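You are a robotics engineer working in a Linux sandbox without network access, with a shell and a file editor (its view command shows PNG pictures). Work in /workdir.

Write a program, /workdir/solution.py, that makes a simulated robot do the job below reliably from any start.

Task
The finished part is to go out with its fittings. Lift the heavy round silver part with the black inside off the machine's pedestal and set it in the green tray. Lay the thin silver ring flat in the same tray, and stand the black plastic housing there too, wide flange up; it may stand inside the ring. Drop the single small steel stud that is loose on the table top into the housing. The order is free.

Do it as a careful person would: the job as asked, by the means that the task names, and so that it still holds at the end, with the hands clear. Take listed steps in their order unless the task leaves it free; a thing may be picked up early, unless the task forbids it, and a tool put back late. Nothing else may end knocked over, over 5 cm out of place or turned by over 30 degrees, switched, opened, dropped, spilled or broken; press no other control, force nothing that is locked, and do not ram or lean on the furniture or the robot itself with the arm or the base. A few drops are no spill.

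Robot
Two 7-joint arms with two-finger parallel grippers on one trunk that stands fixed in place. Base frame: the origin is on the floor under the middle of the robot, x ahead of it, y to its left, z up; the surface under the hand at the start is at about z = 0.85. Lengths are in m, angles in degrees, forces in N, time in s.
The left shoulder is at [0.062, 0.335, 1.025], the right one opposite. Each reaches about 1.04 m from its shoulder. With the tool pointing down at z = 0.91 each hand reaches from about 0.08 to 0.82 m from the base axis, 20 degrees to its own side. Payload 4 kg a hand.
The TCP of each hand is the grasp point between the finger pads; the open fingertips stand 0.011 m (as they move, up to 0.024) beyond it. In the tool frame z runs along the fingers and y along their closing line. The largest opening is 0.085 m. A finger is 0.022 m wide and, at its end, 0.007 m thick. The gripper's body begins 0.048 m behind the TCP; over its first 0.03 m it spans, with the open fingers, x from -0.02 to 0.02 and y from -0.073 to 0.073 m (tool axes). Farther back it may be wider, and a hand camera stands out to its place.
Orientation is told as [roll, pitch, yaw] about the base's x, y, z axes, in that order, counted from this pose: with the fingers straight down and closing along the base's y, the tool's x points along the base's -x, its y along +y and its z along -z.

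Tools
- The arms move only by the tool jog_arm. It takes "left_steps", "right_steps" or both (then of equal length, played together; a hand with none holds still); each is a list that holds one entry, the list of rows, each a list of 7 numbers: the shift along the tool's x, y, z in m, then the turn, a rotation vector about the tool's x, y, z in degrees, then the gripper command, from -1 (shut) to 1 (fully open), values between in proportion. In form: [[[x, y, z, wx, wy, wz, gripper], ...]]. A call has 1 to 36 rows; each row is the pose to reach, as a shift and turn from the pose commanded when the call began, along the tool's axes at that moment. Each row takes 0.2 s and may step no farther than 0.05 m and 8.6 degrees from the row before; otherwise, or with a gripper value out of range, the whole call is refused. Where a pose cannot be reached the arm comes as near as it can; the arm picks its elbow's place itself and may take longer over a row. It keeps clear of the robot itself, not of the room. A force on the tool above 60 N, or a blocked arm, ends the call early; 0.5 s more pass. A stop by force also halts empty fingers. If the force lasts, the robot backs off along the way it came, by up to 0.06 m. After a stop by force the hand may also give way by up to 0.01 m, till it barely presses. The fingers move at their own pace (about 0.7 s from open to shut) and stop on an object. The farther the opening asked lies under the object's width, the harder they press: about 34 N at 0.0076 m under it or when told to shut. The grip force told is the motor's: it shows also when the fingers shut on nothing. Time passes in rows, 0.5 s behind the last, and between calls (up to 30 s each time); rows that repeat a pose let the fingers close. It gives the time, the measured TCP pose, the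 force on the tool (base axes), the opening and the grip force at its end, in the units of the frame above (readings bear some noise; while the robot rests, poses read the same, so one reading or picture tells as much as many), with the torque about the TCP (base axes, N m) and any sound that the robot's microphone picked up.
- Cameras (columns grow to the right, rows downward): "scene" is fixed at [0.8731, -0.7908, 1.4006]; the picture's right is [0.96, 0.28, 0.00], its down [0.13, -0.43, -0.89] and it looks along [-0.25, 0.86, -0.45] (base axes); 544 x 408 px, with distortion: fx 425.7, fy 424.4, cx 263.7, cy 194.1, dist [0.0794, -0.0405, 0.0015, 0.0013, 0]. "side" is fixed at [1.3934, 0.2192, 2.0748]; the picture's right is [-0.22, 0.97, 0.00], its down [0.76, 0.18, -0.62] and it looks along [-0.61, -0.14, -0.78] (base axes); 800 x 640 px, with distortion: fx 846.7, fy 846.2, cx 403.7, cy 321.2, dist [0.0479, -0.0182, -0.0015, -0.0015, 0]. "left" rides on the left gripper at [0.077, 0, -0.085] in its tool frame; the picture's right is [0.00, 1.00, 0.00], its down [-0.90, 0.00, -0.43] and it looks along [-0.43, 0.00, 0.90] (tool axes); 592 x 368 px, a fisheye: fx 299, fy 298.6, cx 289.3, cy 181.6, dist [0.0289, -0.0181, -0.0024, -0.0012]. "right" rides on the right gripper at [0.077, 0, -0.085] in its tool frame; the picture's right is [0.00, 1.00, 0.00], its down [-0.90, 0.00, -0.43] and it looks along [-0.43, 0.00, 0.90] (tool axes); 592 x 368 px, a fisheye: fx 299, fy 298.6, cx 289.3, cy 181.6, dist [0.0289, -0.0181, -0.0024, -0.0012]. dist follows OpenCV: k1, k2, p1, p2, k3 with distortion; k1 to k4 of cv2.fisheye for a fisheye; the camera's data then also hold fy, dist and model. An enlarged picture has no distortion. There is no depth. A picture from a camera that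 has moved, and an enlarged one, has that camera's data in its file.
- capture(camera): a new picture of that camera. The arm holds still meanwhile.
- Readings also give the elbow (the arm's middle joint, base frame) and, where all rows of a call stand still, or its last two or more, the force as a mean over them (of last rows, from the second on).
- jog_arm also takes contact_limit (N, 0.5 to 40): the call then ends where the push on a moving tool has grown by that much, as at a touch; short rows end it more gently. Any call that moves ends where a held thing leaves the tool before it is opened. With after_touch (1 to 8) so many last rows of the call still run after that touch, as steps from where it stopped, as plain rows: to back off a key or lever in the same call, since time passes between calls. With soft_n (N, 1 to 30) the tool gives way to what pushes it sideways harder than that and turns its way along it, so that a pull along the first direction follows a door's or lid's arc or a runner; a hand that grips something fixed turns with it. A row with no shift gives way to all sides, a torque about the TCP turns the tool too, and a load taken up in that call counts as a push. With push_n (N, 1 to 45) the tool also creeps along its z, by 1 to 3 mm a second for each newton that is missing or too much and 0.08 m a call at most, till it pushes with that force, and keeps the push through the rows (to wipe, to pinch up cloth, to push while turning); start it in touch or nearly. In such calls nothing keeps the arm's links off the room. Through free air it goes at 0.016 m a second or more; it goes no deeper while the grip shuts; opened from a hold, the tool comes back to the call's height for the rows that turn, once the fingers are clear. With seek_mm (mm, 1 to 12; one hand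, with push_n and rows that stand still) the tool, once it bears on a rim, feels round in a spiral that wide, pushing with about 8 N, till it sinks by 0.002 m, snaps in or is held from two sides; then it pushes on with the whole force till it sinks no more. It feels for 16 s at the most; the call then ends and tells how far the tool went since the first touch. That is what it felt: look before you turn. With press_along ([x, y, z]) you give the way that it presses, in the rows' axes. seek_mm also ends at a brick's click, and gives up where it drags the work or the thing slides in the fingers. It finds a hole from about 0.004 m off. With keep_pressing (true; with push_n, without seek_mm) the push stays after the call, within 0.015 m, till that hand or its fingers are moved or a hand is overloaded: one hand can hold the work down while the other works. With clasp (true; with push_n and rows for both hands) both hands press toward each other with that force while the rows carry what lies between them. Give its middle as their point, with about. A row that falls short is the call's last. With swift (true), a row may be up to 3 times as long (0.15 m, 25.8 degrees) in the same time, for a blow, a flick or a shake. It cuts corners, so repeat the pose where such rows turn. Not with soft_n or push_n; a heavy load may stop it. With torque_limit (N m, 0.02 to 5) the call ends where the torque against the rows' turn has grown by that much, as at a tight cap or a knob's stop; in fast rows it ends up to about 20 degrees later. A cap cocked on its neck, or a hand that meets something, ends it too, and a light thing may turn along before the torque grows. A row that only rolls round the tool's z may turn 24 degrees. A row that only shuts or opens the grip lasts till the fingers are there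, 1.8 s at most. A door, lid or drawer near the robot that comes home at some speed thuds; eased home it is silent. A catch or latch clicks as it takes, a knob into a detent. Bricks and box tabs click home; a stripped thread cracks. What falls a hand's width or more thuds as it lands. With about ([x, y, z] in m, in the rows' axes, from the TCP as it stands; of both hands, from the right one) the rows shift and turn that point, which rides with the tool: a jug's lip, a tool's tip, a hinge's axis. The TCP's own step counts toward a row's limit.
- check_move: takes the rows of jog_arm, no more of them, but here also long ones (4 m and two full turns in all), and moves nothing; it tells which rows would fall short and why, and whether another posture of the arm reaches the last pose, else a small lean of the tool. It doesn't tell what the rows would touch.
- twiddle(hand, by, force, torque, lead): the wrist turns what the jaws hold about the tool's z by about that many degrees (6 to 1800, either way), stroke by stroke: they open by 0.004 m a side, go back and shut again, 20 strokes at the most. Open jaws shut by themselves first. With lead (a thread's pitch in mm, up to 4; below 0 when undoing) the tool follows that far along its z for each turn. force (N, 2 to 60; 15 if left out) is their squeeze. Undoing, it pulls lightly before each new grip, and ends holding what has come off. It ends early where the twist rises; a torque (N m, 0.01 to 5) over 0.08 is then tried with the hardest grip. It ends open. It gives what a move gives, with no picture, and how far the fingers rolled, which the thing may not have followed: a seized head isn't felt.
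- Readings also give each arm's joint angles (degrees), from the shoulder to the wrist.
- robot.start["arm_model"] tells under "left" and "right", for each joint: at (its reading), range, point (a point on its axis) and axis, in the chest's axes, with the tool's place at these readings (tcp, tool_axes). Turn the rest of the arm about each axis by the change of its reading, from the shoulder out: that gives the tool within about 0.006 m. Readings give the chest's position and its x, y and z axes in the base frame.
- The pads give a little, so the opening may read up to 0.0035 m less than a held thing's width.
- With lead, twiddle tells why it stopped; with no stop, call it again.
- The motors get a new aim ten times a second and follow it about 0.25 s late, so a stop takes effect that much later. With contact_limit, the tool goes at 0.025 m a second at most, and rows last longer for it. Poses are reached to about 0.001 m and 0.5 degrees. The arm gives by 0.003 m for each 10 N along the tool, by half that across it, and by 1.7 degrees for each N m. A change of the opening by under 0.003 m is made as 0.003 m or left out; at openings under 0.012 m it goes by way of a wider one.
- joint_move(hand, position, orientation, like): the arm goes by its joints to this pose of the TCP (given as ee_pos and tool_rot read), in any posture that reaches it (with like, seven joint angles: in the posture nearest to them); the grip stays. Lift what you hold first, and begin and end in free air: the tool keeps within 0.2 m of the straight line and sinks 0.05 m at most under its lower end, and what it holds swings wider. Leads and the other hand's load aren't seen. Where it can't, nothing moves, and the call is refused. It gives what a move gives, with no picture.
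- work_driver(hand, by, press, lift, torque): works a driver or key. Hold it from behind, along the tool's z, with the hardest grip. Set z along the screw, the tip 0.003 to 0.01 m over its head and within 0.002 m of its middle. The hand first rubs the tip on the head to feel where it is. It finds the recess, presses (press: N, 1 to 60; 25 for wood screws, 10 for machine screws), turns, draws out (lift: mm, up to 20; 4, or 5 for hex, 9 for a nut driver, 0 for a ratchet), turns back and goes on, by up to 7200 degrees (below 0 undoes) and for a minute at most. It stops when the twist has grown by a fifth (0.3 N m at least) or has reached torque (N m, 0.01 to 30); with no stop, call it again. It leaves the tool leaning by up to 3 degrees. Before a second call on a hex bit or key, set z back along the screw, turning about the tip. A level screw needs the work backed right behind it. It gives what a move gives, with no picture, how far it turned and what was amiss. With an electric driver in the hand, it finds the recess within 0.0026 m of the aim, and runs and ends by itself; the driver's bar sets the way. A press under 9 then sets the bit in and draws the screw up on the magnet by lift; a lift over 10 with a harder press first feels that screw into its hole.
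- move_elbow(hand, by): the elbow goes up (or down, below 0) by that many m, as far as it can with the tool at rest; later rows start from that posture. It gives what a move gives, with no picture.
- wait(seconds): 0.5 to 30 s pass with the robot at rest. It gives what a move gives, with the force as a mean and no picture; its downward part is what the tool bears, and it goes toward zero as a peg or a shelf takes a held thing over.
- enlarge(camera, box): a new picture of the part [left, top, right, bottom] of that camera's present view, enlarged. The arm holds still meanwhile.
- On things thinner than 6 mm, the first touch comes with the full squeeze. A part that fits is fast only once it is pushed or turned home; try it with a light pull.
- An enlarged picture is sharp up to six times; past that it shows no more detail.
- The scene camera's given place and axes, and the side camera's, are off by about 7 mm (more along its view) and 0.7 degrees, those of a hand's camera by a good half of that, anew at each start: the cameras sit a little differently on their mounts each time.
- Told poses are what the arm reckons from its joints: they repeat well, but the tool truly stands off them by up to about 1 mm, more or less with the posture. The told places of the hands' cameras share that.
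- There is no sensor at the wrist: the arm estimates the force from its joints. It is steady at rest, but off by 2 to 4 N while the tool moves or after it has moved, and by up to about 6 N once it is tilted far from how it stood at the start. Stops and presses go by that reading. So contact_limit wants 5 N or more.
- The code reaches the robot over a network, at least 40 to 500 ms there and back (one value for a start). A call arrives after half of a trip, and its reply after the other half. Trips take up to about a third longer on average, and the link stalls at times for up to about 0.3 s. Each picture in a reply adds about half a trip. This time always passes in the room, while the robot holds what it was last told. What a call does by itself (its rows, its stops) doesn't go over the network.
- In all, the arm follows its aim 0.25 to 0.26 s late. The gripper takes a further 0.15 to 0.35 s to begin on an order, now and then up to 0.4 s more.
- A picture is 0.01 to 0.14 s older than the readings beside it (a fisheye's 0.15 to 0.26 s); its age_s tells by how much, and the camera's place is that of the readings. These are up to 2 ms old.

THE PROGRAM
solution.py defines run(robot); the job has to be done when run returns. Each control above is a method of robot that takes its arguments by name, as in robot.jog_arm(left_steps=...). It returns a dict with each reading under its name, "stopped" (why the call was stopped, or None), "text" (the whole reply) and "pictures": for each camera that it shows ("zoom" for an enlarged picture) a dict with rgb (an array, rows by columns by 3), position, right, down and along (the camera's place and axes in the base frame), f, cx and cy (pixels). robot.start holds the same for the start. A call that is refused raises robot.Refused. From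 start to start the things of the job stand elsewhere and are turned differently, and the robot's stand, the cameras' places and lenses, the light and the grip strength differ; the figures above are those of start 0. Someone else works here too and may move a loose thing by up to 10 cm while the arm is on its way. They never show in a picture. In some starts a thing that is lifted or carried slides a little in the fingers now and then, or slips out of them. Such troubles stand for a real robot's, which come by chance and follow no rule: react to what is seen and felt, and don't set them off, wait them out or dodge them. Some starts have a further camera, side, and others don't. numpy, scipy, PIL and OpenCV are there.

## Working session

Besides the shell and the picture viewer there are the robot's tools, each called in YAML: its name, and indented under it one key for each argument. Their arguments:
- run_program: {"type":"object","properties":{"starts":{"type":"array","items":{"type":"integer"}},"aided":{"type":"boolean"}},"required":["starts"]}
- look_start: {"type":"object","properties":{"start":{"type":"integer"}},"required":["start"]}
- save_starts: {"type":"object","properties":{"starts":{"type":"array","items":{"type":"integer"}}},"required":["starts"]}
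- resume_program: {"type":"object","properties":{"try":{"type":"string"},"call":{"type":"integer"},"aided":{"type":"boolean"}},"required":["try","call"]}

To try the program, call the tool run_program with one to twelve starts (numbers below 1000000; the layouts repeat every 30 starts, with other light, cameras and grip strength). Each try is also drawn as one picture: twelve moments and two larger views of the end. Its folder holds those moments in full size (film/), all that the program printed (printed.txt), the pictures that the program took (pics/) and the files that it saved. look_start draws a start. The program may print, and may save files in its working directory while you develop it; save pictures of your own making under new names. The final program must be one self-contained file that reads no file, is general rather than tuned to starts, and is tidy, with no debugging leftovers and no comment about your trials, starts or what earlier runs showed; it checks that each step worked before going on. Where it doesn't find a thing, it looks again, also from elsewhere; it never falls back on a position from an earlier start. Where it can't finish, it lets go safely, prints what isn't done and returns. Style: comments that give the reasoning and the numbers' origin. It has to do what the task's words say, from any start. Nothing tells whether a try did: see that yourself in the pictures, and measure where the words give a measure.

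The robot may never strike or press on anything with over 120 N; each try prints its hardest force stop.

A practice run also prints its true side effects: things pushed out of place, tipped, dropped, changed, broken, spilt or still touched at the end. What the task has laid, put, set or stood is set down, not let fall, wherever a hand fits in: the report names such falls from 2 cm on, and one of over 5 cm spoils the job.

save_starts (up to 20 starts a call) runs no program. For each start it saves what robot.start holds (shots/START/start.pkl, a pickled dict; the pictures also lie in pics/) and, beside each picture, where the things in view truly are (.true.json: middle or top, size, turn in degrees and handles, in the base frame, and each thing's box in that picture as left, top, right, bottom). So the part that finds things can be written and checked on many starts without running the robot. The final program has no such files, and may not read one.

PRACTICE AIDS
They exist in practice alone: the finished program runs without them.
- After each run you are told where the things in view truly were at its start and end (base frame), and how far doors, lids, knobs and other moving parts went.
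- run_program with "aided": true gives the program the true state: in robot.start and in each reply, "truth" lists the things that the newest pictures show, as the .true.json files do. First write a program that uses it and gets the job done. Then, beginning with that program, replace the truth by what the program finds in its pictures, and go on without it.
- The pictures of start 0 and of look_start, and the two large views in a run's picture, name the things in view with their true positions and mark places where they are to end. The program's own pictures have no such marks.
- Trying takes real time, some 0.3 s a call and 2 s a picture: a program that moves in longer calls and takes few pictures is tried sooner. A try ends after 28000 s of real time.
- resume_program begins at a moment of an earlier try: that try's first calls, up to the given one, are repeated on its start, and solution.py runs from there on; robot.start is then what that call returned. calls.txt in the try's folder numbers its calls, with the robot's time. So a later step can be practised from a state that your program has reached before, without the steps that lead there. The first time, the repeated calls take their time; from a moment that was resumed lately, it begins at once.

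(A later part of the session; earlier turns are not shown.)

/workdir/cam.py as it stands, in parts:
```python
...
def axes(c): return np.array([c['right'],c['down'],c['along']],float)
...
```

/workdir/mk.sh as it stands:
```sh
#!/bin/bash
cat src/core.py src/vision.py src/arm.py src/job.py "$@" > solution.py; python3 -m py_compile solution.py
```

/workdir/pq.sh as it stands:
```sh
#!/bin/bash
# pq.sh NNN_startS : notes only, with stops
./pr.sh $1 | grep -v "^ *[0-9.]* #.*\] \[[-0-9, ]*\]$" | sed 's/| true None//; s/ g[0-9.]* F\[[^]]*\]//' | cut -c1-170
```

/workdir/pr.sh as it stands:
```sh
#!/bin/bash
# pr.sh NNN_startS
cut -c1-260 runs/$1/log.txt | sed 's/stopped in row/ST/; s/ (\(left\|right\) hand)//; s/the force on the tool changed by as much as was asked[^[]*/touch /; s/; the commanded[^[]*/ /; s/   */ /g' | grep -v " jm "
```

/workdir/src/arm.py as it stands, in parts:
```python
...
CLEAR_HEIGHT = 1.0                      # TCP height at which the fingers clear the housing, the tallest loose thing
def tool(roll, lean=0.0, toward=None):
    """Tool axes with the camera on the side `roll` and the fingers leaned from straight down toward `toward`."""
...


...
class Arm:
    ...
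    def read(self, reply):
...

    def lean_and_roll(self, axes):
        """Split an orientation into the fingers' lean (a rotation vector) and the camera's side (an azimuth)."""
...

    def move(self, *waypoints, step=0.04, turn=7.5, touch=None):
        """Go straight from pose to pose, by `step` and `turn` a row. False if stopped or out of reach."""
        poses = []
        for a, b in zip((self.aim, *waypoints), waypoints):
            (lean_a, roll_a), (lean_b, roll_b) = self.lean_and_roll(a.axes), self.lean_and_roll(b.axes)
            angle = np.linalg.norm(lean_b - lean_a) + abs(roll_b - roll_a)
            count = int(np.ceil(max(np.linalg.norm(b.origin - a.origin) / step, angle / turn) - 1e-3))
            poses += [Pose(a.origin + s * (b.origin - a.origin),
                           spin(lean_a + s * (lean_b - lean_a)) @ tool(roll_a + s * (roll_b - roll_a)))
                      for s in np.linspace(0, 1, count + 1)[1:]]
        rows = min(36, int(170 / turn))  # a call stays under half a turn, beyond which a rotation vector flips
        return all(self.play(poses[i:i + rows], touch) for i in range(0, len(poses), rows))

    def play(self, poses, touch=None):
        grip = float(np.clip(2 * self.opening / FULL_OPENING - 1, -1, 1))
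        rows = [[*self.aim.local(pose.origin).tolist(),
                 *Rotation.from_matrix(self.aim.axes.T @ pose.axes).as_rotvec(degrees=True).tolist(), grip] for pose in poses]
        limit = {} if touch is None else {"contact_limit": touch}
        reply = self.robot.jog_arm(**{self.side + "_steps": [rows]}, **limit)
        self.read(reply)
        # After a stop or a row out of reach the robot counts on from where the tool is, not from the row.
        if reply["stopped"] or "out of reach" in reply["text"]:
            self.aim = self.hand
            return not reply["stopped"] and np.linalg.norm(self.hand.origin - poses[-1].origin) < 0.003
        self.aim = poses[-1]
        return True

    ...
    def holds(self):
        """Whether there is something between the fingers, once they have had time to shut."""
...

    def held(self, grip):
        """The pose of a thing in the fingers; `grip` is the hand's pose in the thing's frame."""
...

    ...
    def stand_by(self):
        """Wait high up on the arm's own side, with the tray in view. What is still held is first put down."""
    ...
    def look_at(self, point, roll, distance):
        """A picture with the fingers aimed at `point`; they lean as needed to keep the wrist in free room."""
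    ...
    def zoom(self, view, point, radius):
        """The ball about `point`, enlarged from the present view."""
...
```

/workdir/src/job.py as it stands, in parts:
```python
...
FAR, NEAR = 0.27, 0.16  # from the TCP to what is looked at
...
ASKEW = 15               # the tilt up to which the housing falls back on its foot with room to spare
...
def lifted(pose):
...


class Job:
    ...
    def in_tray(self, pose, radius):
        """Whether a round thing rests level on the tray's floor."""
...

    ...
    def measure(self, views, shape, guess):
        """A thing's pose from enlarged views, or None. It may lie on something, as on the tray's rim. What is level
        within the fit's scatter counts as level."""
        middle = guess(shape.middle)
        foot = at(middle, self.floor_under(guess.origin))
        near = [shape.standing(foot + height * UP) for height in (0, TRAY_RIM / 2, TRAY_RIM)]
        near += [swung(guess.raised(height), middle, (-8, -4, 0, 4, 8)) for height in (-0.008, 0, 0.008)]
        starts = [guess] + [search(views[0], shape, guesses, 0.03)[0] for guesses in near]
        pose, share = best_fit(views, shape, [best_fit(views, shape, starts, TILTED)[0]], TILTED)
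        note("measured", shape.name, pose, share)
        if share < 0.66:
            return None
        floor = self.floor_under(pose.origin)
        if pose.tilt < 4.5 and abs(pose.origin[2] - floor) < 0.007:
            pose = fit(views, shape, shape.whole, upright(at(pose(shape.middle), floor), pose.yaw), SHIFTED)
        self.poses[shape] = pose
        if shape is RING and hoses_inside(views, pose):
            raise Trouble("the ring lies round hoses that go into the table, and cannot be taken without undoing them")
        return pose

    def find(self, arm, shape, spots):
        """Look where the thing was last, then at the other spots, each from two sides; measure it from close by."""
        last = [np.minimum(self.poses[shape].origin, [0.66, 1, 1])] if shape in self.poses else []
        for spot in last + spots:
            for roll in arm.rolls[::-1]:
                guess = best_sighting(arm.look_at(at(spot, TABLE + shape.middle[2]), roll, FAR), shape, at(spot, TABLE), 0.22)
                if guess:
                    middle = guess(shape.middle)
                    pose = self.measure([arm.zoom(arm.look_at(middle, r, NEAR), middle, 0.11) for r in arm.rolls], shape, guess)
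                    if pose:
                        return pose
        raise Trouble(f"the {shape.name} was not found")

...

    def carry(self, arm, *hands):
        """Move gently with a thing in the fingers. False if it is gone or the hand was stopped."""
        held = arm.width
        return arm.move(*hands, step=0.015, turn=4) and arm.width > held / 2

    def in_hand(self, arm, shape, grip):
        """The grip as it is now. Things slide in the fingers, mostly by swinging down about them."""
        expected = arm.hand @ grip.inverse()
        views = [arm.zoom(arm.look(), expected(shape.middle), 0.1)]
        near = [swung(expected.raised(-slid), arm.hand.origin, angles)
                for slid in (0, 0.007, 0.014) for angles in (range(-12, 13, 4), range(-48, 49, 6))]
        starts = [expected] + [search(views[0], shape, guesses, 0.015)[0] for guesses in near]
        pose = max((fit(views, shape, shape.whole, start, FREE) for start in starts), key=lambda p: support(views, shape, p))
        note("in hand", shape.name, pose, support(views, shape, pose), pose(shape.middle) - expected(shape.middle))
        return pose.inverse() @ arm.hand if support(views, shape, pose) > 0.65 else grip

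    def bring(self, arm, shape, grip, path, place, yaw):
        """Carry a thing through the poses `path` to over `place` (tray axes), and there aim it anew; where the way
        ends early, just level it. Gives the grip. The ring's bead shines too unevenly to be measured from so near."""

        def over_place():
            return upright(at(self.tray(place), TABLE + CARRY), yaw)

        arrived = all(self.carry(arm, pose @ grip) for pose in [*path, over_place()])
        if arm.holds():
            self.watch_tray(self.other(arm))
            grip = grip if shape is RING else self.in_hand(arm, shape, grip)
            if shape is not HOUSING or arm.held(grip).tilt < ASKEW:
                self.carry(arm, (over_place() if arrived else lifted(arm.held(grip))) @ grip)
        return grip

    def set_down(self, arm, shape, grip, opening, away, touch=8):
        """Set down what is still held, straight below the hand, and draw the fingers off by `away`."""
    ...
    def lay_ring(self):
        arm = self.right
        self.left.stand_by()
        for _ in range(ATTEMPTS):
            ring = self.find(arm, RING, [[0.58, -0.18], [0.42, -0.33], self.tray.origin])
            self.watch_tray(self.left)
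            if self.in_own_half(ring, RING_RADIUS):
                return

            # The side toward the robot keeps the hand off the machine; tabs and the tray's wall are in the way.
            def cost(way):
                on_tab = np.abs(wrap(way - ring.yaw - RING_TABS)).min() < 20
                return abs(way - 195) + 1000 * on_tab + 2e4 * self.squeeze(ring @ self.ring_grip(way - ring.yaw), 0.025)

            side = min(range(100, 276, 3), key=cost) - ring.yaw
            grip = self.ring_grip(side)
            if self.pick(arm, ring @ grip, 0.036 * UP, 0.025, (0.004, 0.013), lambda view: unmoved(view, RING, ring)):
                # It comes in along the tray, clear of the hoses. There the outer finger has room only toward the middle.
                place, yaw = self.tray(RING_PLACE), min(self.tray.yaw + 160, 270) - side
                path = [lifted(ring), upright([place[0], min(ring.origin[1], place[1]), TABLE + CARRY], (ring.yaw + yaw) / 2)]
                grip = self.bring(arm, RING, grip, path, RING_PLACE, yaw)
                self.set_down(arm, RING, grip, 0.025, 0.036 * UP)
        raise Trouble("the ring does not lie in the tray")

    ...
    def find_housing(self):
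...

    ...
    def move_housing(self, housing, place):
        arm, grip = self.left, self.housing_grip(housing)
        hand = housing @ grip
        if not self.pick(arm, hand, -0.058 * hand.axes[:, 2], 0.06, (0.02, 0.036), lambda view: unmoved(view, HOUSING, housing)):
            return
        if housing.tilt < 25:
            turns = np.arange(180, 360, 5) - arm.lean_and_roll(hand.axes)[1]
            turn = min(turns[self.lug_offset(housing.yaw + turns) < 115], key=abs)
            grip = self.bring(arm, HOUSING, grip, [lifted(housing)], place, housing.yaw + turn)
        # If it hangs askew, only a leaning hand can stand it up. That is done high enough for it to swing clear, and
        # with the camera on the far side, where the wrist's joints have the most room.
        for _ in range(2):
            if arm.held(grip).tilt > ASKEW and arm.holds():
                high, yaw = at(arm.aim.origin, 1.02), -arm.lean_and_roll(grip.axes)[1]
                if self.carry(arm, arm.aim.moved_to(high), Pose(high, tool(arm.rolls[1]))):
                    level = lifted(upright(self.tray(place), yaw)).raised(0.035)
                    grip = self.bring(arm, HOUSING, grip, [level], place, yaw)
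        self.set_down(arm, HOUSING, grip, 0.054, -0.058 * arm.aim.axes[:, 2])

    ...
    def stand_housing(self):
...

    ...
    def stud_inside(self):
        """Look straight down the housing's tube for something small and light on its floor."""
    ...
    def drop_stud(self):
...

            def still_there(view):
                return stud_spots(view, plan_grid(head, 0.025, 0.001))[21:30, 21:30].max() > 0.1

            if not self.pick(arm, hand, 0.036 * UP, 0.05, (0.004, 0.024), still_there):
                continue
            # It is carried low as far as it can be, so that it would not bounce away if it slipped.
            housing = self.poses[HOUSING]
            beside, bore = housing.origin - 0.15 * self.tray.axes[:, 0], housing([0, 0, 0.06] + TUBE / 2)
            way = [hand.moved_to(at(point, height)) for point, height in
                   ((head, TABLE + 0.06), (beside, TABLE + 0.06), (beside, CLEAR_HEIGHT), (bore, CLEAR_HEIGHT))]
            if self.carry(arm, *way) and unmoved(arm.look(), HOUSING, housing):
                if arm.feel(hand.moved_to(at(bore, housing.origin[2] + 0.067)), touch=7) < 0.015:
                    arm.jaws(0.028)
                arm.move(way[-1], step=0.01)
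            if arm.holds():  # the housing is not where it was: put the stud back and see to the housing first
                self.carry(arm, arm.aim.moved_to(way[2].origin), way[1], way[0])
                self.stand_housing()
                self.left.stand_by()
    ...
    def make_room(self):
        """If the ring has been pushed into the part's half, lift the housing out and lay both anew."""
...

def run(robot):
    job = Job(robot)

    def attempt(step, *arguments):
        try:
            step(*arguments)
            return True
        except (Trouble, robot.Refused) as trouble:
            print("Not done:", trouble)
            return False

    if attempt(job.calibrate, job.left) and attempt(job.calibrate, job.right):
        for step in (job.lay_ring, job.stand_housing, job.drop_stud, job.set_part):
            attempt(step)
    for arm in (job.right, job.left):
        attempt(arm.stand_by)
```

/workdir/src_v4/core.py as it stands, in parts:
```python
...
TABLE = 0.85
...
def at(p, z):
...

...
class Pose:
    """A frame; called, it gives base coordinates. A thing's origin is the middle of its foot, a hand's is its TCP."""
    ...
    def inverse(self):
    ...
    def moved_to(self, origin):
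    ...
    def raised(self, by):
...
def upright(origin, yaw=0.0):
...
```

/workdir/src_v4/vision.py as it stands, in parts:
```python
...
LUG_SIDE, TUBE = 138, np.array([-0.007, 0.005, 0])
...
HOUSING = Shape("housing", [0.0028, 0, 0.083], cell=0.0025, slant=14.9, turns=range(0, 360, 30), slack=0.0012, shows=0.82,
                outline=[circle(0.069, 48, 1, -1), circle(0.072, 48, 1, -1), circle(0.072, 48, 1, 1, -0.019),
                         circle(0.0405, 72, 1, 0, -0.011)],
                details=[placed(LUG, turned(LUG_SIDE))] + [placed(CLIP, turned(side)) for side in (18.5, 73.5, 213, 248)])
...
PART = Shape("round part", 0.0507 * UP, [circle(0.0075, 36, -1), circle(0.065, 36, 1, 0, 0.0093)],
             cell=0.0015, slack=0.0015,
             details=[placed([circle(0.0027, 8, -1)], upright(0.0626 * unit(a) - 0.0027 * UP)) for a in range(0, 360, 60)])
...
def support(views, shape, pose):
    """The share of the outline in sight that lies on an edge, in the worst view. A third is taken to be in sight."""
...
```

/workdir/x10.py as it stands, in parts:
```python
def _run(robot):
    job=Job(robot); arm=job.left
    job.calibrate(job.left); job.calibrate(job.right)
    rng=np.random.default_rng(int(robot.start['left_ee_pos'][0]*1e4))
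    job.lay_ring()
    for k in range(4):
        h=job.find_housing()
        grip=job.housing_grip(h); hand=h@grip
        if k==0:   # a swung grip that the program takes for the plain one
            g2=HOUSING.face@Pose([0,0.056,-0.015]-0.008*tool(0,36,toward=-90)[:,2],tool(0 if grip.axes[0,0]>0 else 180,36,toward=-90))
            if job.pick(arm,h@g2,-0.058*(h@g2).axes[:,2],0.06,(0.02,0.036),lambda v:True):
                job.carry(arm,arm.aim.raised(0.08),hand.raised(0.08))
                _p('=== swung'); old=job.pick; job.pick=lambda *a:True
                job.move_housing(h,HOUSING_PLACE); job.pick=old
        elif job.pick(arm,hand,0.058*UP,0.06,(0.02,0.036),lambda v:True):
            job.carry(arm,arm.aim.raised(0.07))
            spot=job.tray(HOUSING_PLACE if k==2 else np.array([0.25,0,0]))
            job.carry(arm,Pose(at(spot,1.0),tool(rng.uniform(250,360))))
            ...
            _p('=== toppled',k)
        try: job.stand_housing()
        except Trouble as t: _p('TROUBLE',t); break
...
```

```bash
cd /workdir && ./pr.sh 041_start23 | awk '$1>660 && $1<756' | cut -c1-200; grep "watch" runs/041_start23/log.txt; ./pq.sh 041_start2 | sed -n '8,200p' | grep -v "sighting\|unmoved"
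```

```text
 660.5 measured housing: [0.3803 0.087 0.8557] t0.8 y75.2 0.8745 | true [0.373,0.086,0.904] t0 y32.0
 679.8 #372 l [0.3267 0.1025 0.9352] [-0.5, -0.3, 75.1] w0.0313 g42.9 F[0.2, -1.3, 4.2] [25, 15, -19, 113, 7, 53, 57]
 681.5 #373 l [0.3265 0.1025 1.0044] [0.0, 0.0, 75.4] w0.0097 g42.6 F[0.7, -1.7, -1.3] [23, 10, -20, 105, 4, 66, 60]
 684.8 #374 l [0.4071 0.2482 1.0002] [-0.1, 0.3, 123.5] w0.0097 g42.4 F[1.3, -3.1, -0.1] [9, 10, -5, 105, 1, 65, 42]
 687.7 #375 l [0.4096 0.2437 0.9938] [34.0, -23.6, 115.4] w0.0101 g42.8 F[3.5, -9.0, 42.5] [8, 40, -4, 72, -2, 108, 45]
 688.8 #376 l [0.4083 0.2433 0.9952] [34.4, -23.8, 115.0] w0.0036 g38.8 F[-1.0, -3.6, 6.0] ST 2: touch [8, 40, -5, 72, -2, 108, 45]
 693.6 #378 l [0.4428 0.2418 1.0337] [33.3, -22.9, 115.9] w0.0601 g0.1 F[0.7, -2.1, 0.5] ['left OOR: row 6 (row 6: joint 6 at its end (1 is at the shoulder); short by 0.008 m and 1.0 degrees)'] [8, 42
 700.1 sighting housing: [0.4104 0.2325 0.8847] t56.5 y129.8 0.8586 | true [0.453,0.230,0.913] t57 y100.0
 718.5 measured housing: [0.41 0.2329 0.8877] t56.8 y129.9 0.8605 | true [0.453,0.230,0.913] t57 y100.0
 726.4 watch green tray: [0.4072 0.1132 0.85 ] t0.0 y84.3 682 | true [0.408,0.116,0.862] t0 y-96.0
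 732.6 unmoved housing: [0.4109 0.2332 0.8877] t56.8 y129.9 0.89 0.001 | true [0.453,0.230,0.913] t57 y100.0
 738.5 #398 l [0.4335 0.2253 0.9721] [22.2, 0.1, 107.7] w0.0331 g43.3 F[1.7, -1.8, 1.4] [4, 29, -6, 86, -7, 85, 65]
 739.7 #399 l [0.4335 0.2253 0.9721] [22.2, 0.1, 107.7] w0.0331 g42.8 F[1.8, -1.9, 1.6] [4, 29, -6, 86, -7, 85, 65]
 746.0 #400 l [0.4333 0.2255 1.0196] [0.2, 0.0, 179.7] w0.0284 g42.8 F[1.6, -1.4, 1.0] [21, 12, 7, 98, -2, 70, -13]
 748.5 #401 l [0.4141 0.1402 0.9958] [-34.1, 10.6, 176.9] w0.0284 g43.1 F[0.9, -1.2, 1.6] [55, 27, 7, 92, 28, 82, -58]
 749.8 #402 l [0.4135 0.1409 0.9606] [-34.0, 10.5, 176.9] w0.0284 g42.0 F[1.9, -1.9, 2.5] [55, 30, 7, 95, 28, 76, -60]
 751.1 #403 l [0.4135 0.1407 0.961 ] [-33.9, 10.5, 176.9] w0.0284 g42.8 F[2.0, -1.7, 2.2] [55, 29, 7, 95, 28, 76, -60]
 753.8 in hand housing: [0.4167 0.1791 0.8797] t15.8 y-136.7 0.8268 [-0.0051 0.0011 -0.0189] | true [0.420,0.193,0.928] t15 y-177.0
 726.4 watch green tray: [0.4072 0.1132 0.85  ] t0.0 y84.3 682 | true [0.408,0.116,0.862] t0 y-96.0
 163.1 measured housing: [0.3083 0.3602 0.8511] t0.6 y130.3 0.9162 | true [0.307,0.354,0.900] t0 y88.0
 203.1 measured housing: [0.3616 0.317 0.8511] t0.3 y131.5 0.8373 | true [0.360,0.311,0.900] t0 y88.0
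 234.6 in hand housing: [0.4141 0.146 0.8932] t5.9 y65.0 0.8964 [-0.0016 0.0011 -0.0034] | true [0.412,0.139,0.942] t5 y21.0
 265.2 measured housing: [0.4227 0.1345 0.8555] t0.9 y65.1 0.8415 | true [0.416,0.135,0.904] t0 y22.0
 291.1 measured housing: [0.4231 0.1338 0.8553] t1.5 y65.3 0.7905 | true [0.416,0.135,0.904] t0 y22.0
 325.0 #171 l [0.4201 0.2998 0.9688] [40.7, -11.4, 175.1] w0.0296 ST 4: touch [-20, 29, 2, 98, -32, 84, 36]
=== toppled 1
 355.9 measured housing: [0.4254 0.2597 0.9008] t78.8 y-157.7 0.6129 | true [0.469,0.289,0.904] t79 y142.0
 415.1 measured housing: [0.4254 0.2597 0.9007] t78.9 y-157.9 0.6933 | true [0.469,0.289,0.904] t79 y142.0
 453.2 in hand housing: [0.4202 0.1183 0.8784] t23.9 y-99.1 0.6434 [ 0.002 0.0131 -0.023 ] | true [0.428,0.147,0.921] t21 y-139.0
 460.7 #219 l [0.4191 0.0787 0.92 ] [-58.1, 1.0, 179.5] w0.0171 ST 11: touch [58, 58, 5, 64, 29, 107, -57]
 481.6 measured housing: [0.4234 0.1477 0.8557] t1.6 y-94.3 0.9358 | true [0.428,0.153,0.904] t0 y-137.0
 507.9 measured housing: [0.4234 0.1479 0.8554] t1.6 y-94.3 0.9358 | true [0.428,0.153,0.904] t0 y-137.0
 539.5 #259 l [0.4209 0.139 0.9711] [-39.6, 13.8, 107.6] w0.0315 ST 3: touch [66, 6, 17, 134, 70, 32, -42]
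=== toppled 2
 563.0 measured housing: [0.437 0.1181 0.8771] t40.8 y-69.1 0.9162 | true [0.407,0.123,0.916] t40 y-102.0
 594.7 in hand housing: [0.4197 0.1384 0.894 ] t1.0 y0.3 1.0419 [-0.0005 -0.0003 -0.0018] | true [0.414,0.144,0.943] t0 y-42.0
 622.2 measured housing: [0.4186 0.1373 0.8551] t0.4 y1.6 0.9011 | true [0.415,0.144,0.904] t0 y-41.0
 646.0 measured housing: [0.4187 0.1372 0.8549] t0.3 y1.6 0.9056 | true [0.415,0.144,0.904] t0 y-41.0
 673.8 #334 l [0.4169 0.1934 1.0051] [0.1, 0.0, 1.7] w0.0 ST 5: the held thing left the tool [14, 13, -8, 100, 2, 67, 155]
=== toppled 3
 771.9 measured housing: [0.4289 0.1632 0.8802] t52.4 y-14.1 0.8273 | true [0.416,0.129,0.913] t53 y-43.0
 804.1 in hand housing: [0.4187 0.148 0.8901] t6.2 y-18.7 1.0144 [-0.0019 0.0015 -0.0067] | true [0.415,0.148,0.939] t5 y-60.0
 833.7 measured housing: [0.419 0.1334 0.8554] t1.0 y-13.7 0.8923 | true [0.416,0.142,0.904] t0 y-57.0
```

View /workdir/runs/041_start23/film.png

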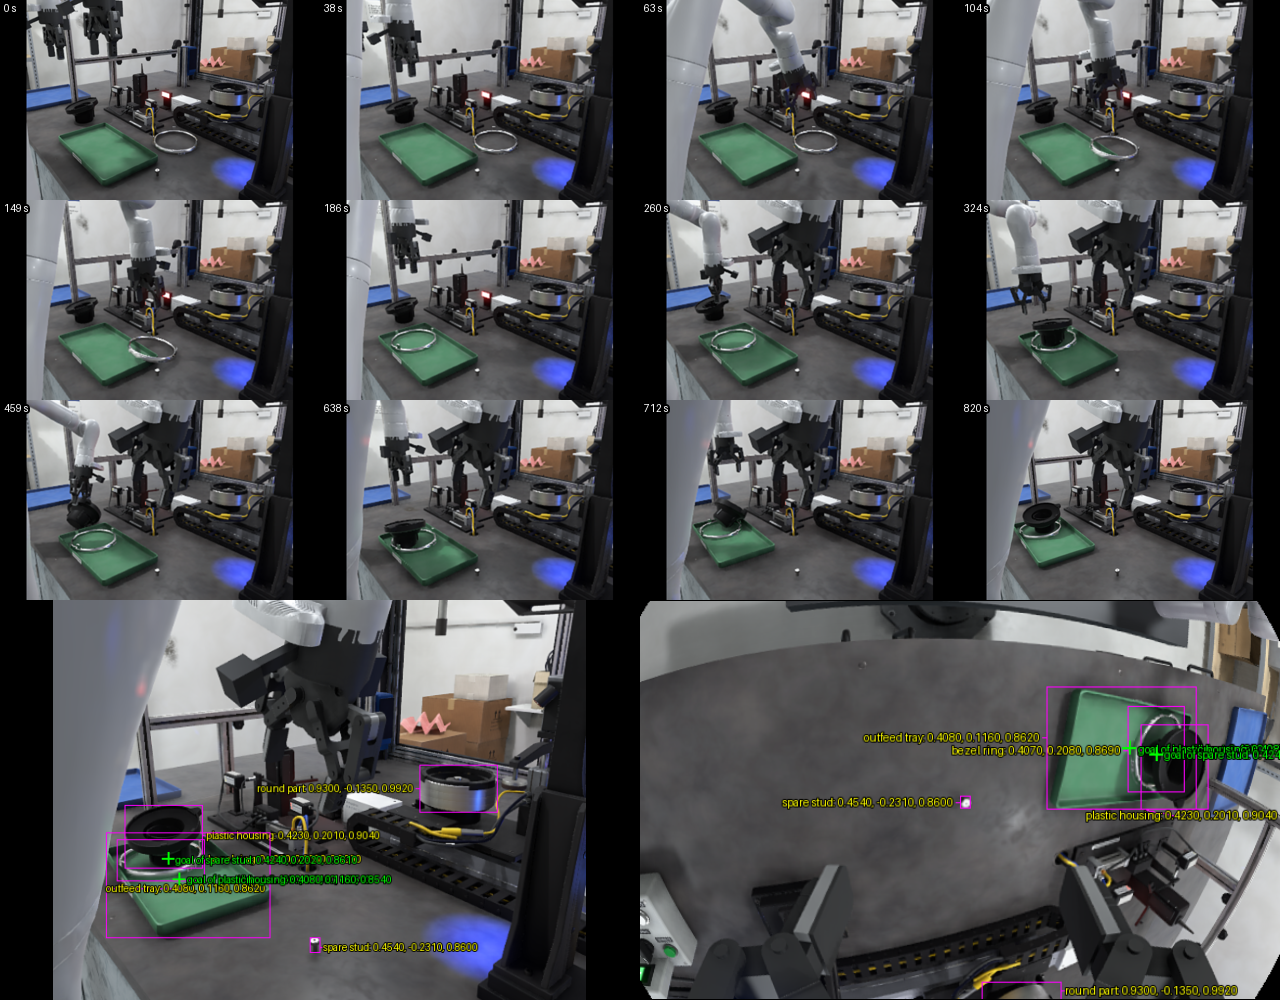

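```bash
cd /workdir && python3 - <<'E'
j=open('src/job.py').read()
def rep(a,b):
    global j
    assert j.count(a)>=1,(a,j.count(a)); j=j.replace(a,b)
a=j.index('    def carry(self'); b=j.index('    def in_hand(self')
j=j[:a]+j[b:]
rep("self.carry(arm, ","arm.carry(")
rep("arrived = all(arm.carry(pose @ grip) for pose in [*path, over_place()])","arrived = all(arm.carry(pose @ grip, wary=shape is HOUSING) for pose in [*path, over_place()])")
rep("support(views, shape, pose) > 0.65 else grip","support(views, shape, pose) > 0.62 else grip")
rep("if share < 0.66:","if share < 0.62:")
rep('''                    pose = self.measure([arm.zoom(arm.look_at(middle, r, NEAR), middle, 0.11) for r in arm.rolls], shape, guess)
''','''                    front = middle + 0.07 * at((guess @ shape.face).axes[:, 2], 0)  # a slanting face is seen from its side
                    pose = self.measure([arm.zoom(arm.look_at(front, r, NEAR), middle, 0.11) for r in arm.rolls], shape, guess)
''')
a=j.index('        for _ in range(2):\n            if arm.held(grip)'); b=j.index('        self.set_down(arm, HOUSING')
j=j[:a]+'''        for _ in range(3):
            if arm.held(grip).tilt > ASKEW and arm.holds():
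                high, yaw = at(arm.aim.origin, 1.02), -arm.lean_and_roll(grip.axes)[1]
                path = [hand @ grip.inverse() for hand in (arm.aim.moved_to(high), Pose(high, tool(arm.rolls[1])))]
                grip = self.bring(arm, HOUSING, grip, path + [lifted(upright(self.tray(place), yaw)).raised(0.035)], place, yaw)
'''+j[b:]
rep('''            beside, bore = housing.origin - 0.15 * self.tray.axes[:, 0], housing([0, 0, 0.06] + TUBE / 2)
''','''            beside, bore = housing.origin - 0.15 * self.tray.axes[:, 0], housing([0, 0, 0.06] + TUBE / 2)
            low = CLEAR_HEIGHT if PART in self.poses else TABLE + 0.06
''')
rep("((head, TABLE + 0.06), (beside, TABLE + 0.06), (beside","((head, low), (beside, low), (beside")
rep('''        arm = self.right
        self.make_room()
''','''        arm = self.right
        self.left.stand_by()
''')
a=j.index('\n\ndef run(robot)')
j=j[:a]+'''
    def look_over(self):
        """Setting the part down may have upset the housing, and with it the stud."""
        self.stand_housing()
        self.left.stand_by()
        if not self.stud_inside():
            self.drop_stud()


def run(robot):
    job = Job(robot)

    def attempt(what, step, *arguments):
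        try:
            step(*arguments)
            return True
        except (Trouble, robot.Refused) as trouble:
            print(f"Not done, {what}: {trouble}.")
            return False

    if all(attempt("the whole job", job.calibrate, arm) for arm in (job.left, job.right)):
        attempt("laying the ring", job.lay_ring)
        attempt("standing the housing", job.stand_housing)
        attempt("dropping the stud", job.drop_stud)
        attempt("making room for the part", job.make_room)
        attempt("setting the part", job.set_part)
        attempt("the last check", job.look_over)
    for arm in (job.right, job.left):
        attempt(f"clearing the {arm.side} hand", arm.stand_by)
'''
open('src/job.py','w').write(j)
s=open('src/arm.py').read()
s=s.replace('''    def move(self, *waypoints, step=0.04, turn=7.5, touch=None):
        """Go straight from pose to pose, by `step` and `turn` a row. False if stopped or out of reach."""
''','''    def move(self, *waypoints, step=0.04, turn=7.5, touch=None, rows=22, least_width=-1.0):
        """Go straight from pose to pose, by `step` and `turn` a row. False if stopped or out of reach, or if the fingers
        have closed to `least_width`. With 22 `rows` a call stays under half a turn, where a rotation vector flips."""
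''')
a=s.index('        rows = min(36'); b=s.index('    def play(')
s=s[:a]+'''        return all(self.play(poses[i:i + rows], touch) and self.width > least_width for i in range(0, len(poses), rows))

    def carry(self, *waypoints, wary=False):
        """Move gently with a thing in the fingers. False if it is gone or the hand was stopped. A `wary` hand checks
        every 30 mm that the thing has not swung, for hanging lower it would drag the tray along."""
        rows, share = (2, 0.85) if wary else (22, 0.5)
        return self.move(*waypoints, step=0.015, turn=4, rows=rows, least_width=share * self.width)

'''+s[b:]
open('src/arm.py','w').write(s)
E
grep -n "carry(" src/job.py; sed -i 's/job.carry(arm,/arm.carry(/g' x10.py; ./mk.sh debug.py
```

```text
189:        arrived = all(arm.carry(pose @ grip, wary=shape is HOUSING) for pose in [*path, over_place()])
194:                arm.carry((over_place() if arrived else lifted(arm.held(grip))) @ grip)
363:            if arm.carry(*way) and unmoved(arm.look(), HOUSING, housing):
368:                arm.carry(arm.aim.moved_to(way[2].origin), way[1], way[0])
414:        held = arm.carry(Pose([0.75, y, z], axes), Pose([0.62, y, z], left))
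```

```bash
cd /workdir && python3 - <<'E'
j=open('src/job.py').read()
j=j.replace('''upset the housing, and with it the stud."""
        self.stand_housing()
''','''upset the housing, and with it the stud."""
        if not self.in_tray(self.find_housing(), 0.04):
            self.stand_housing()
''')
open('src/job.py','w').write(j)
E
./mk.sh debug.py; cp -r src src_v5
```

```text
(no output)
```

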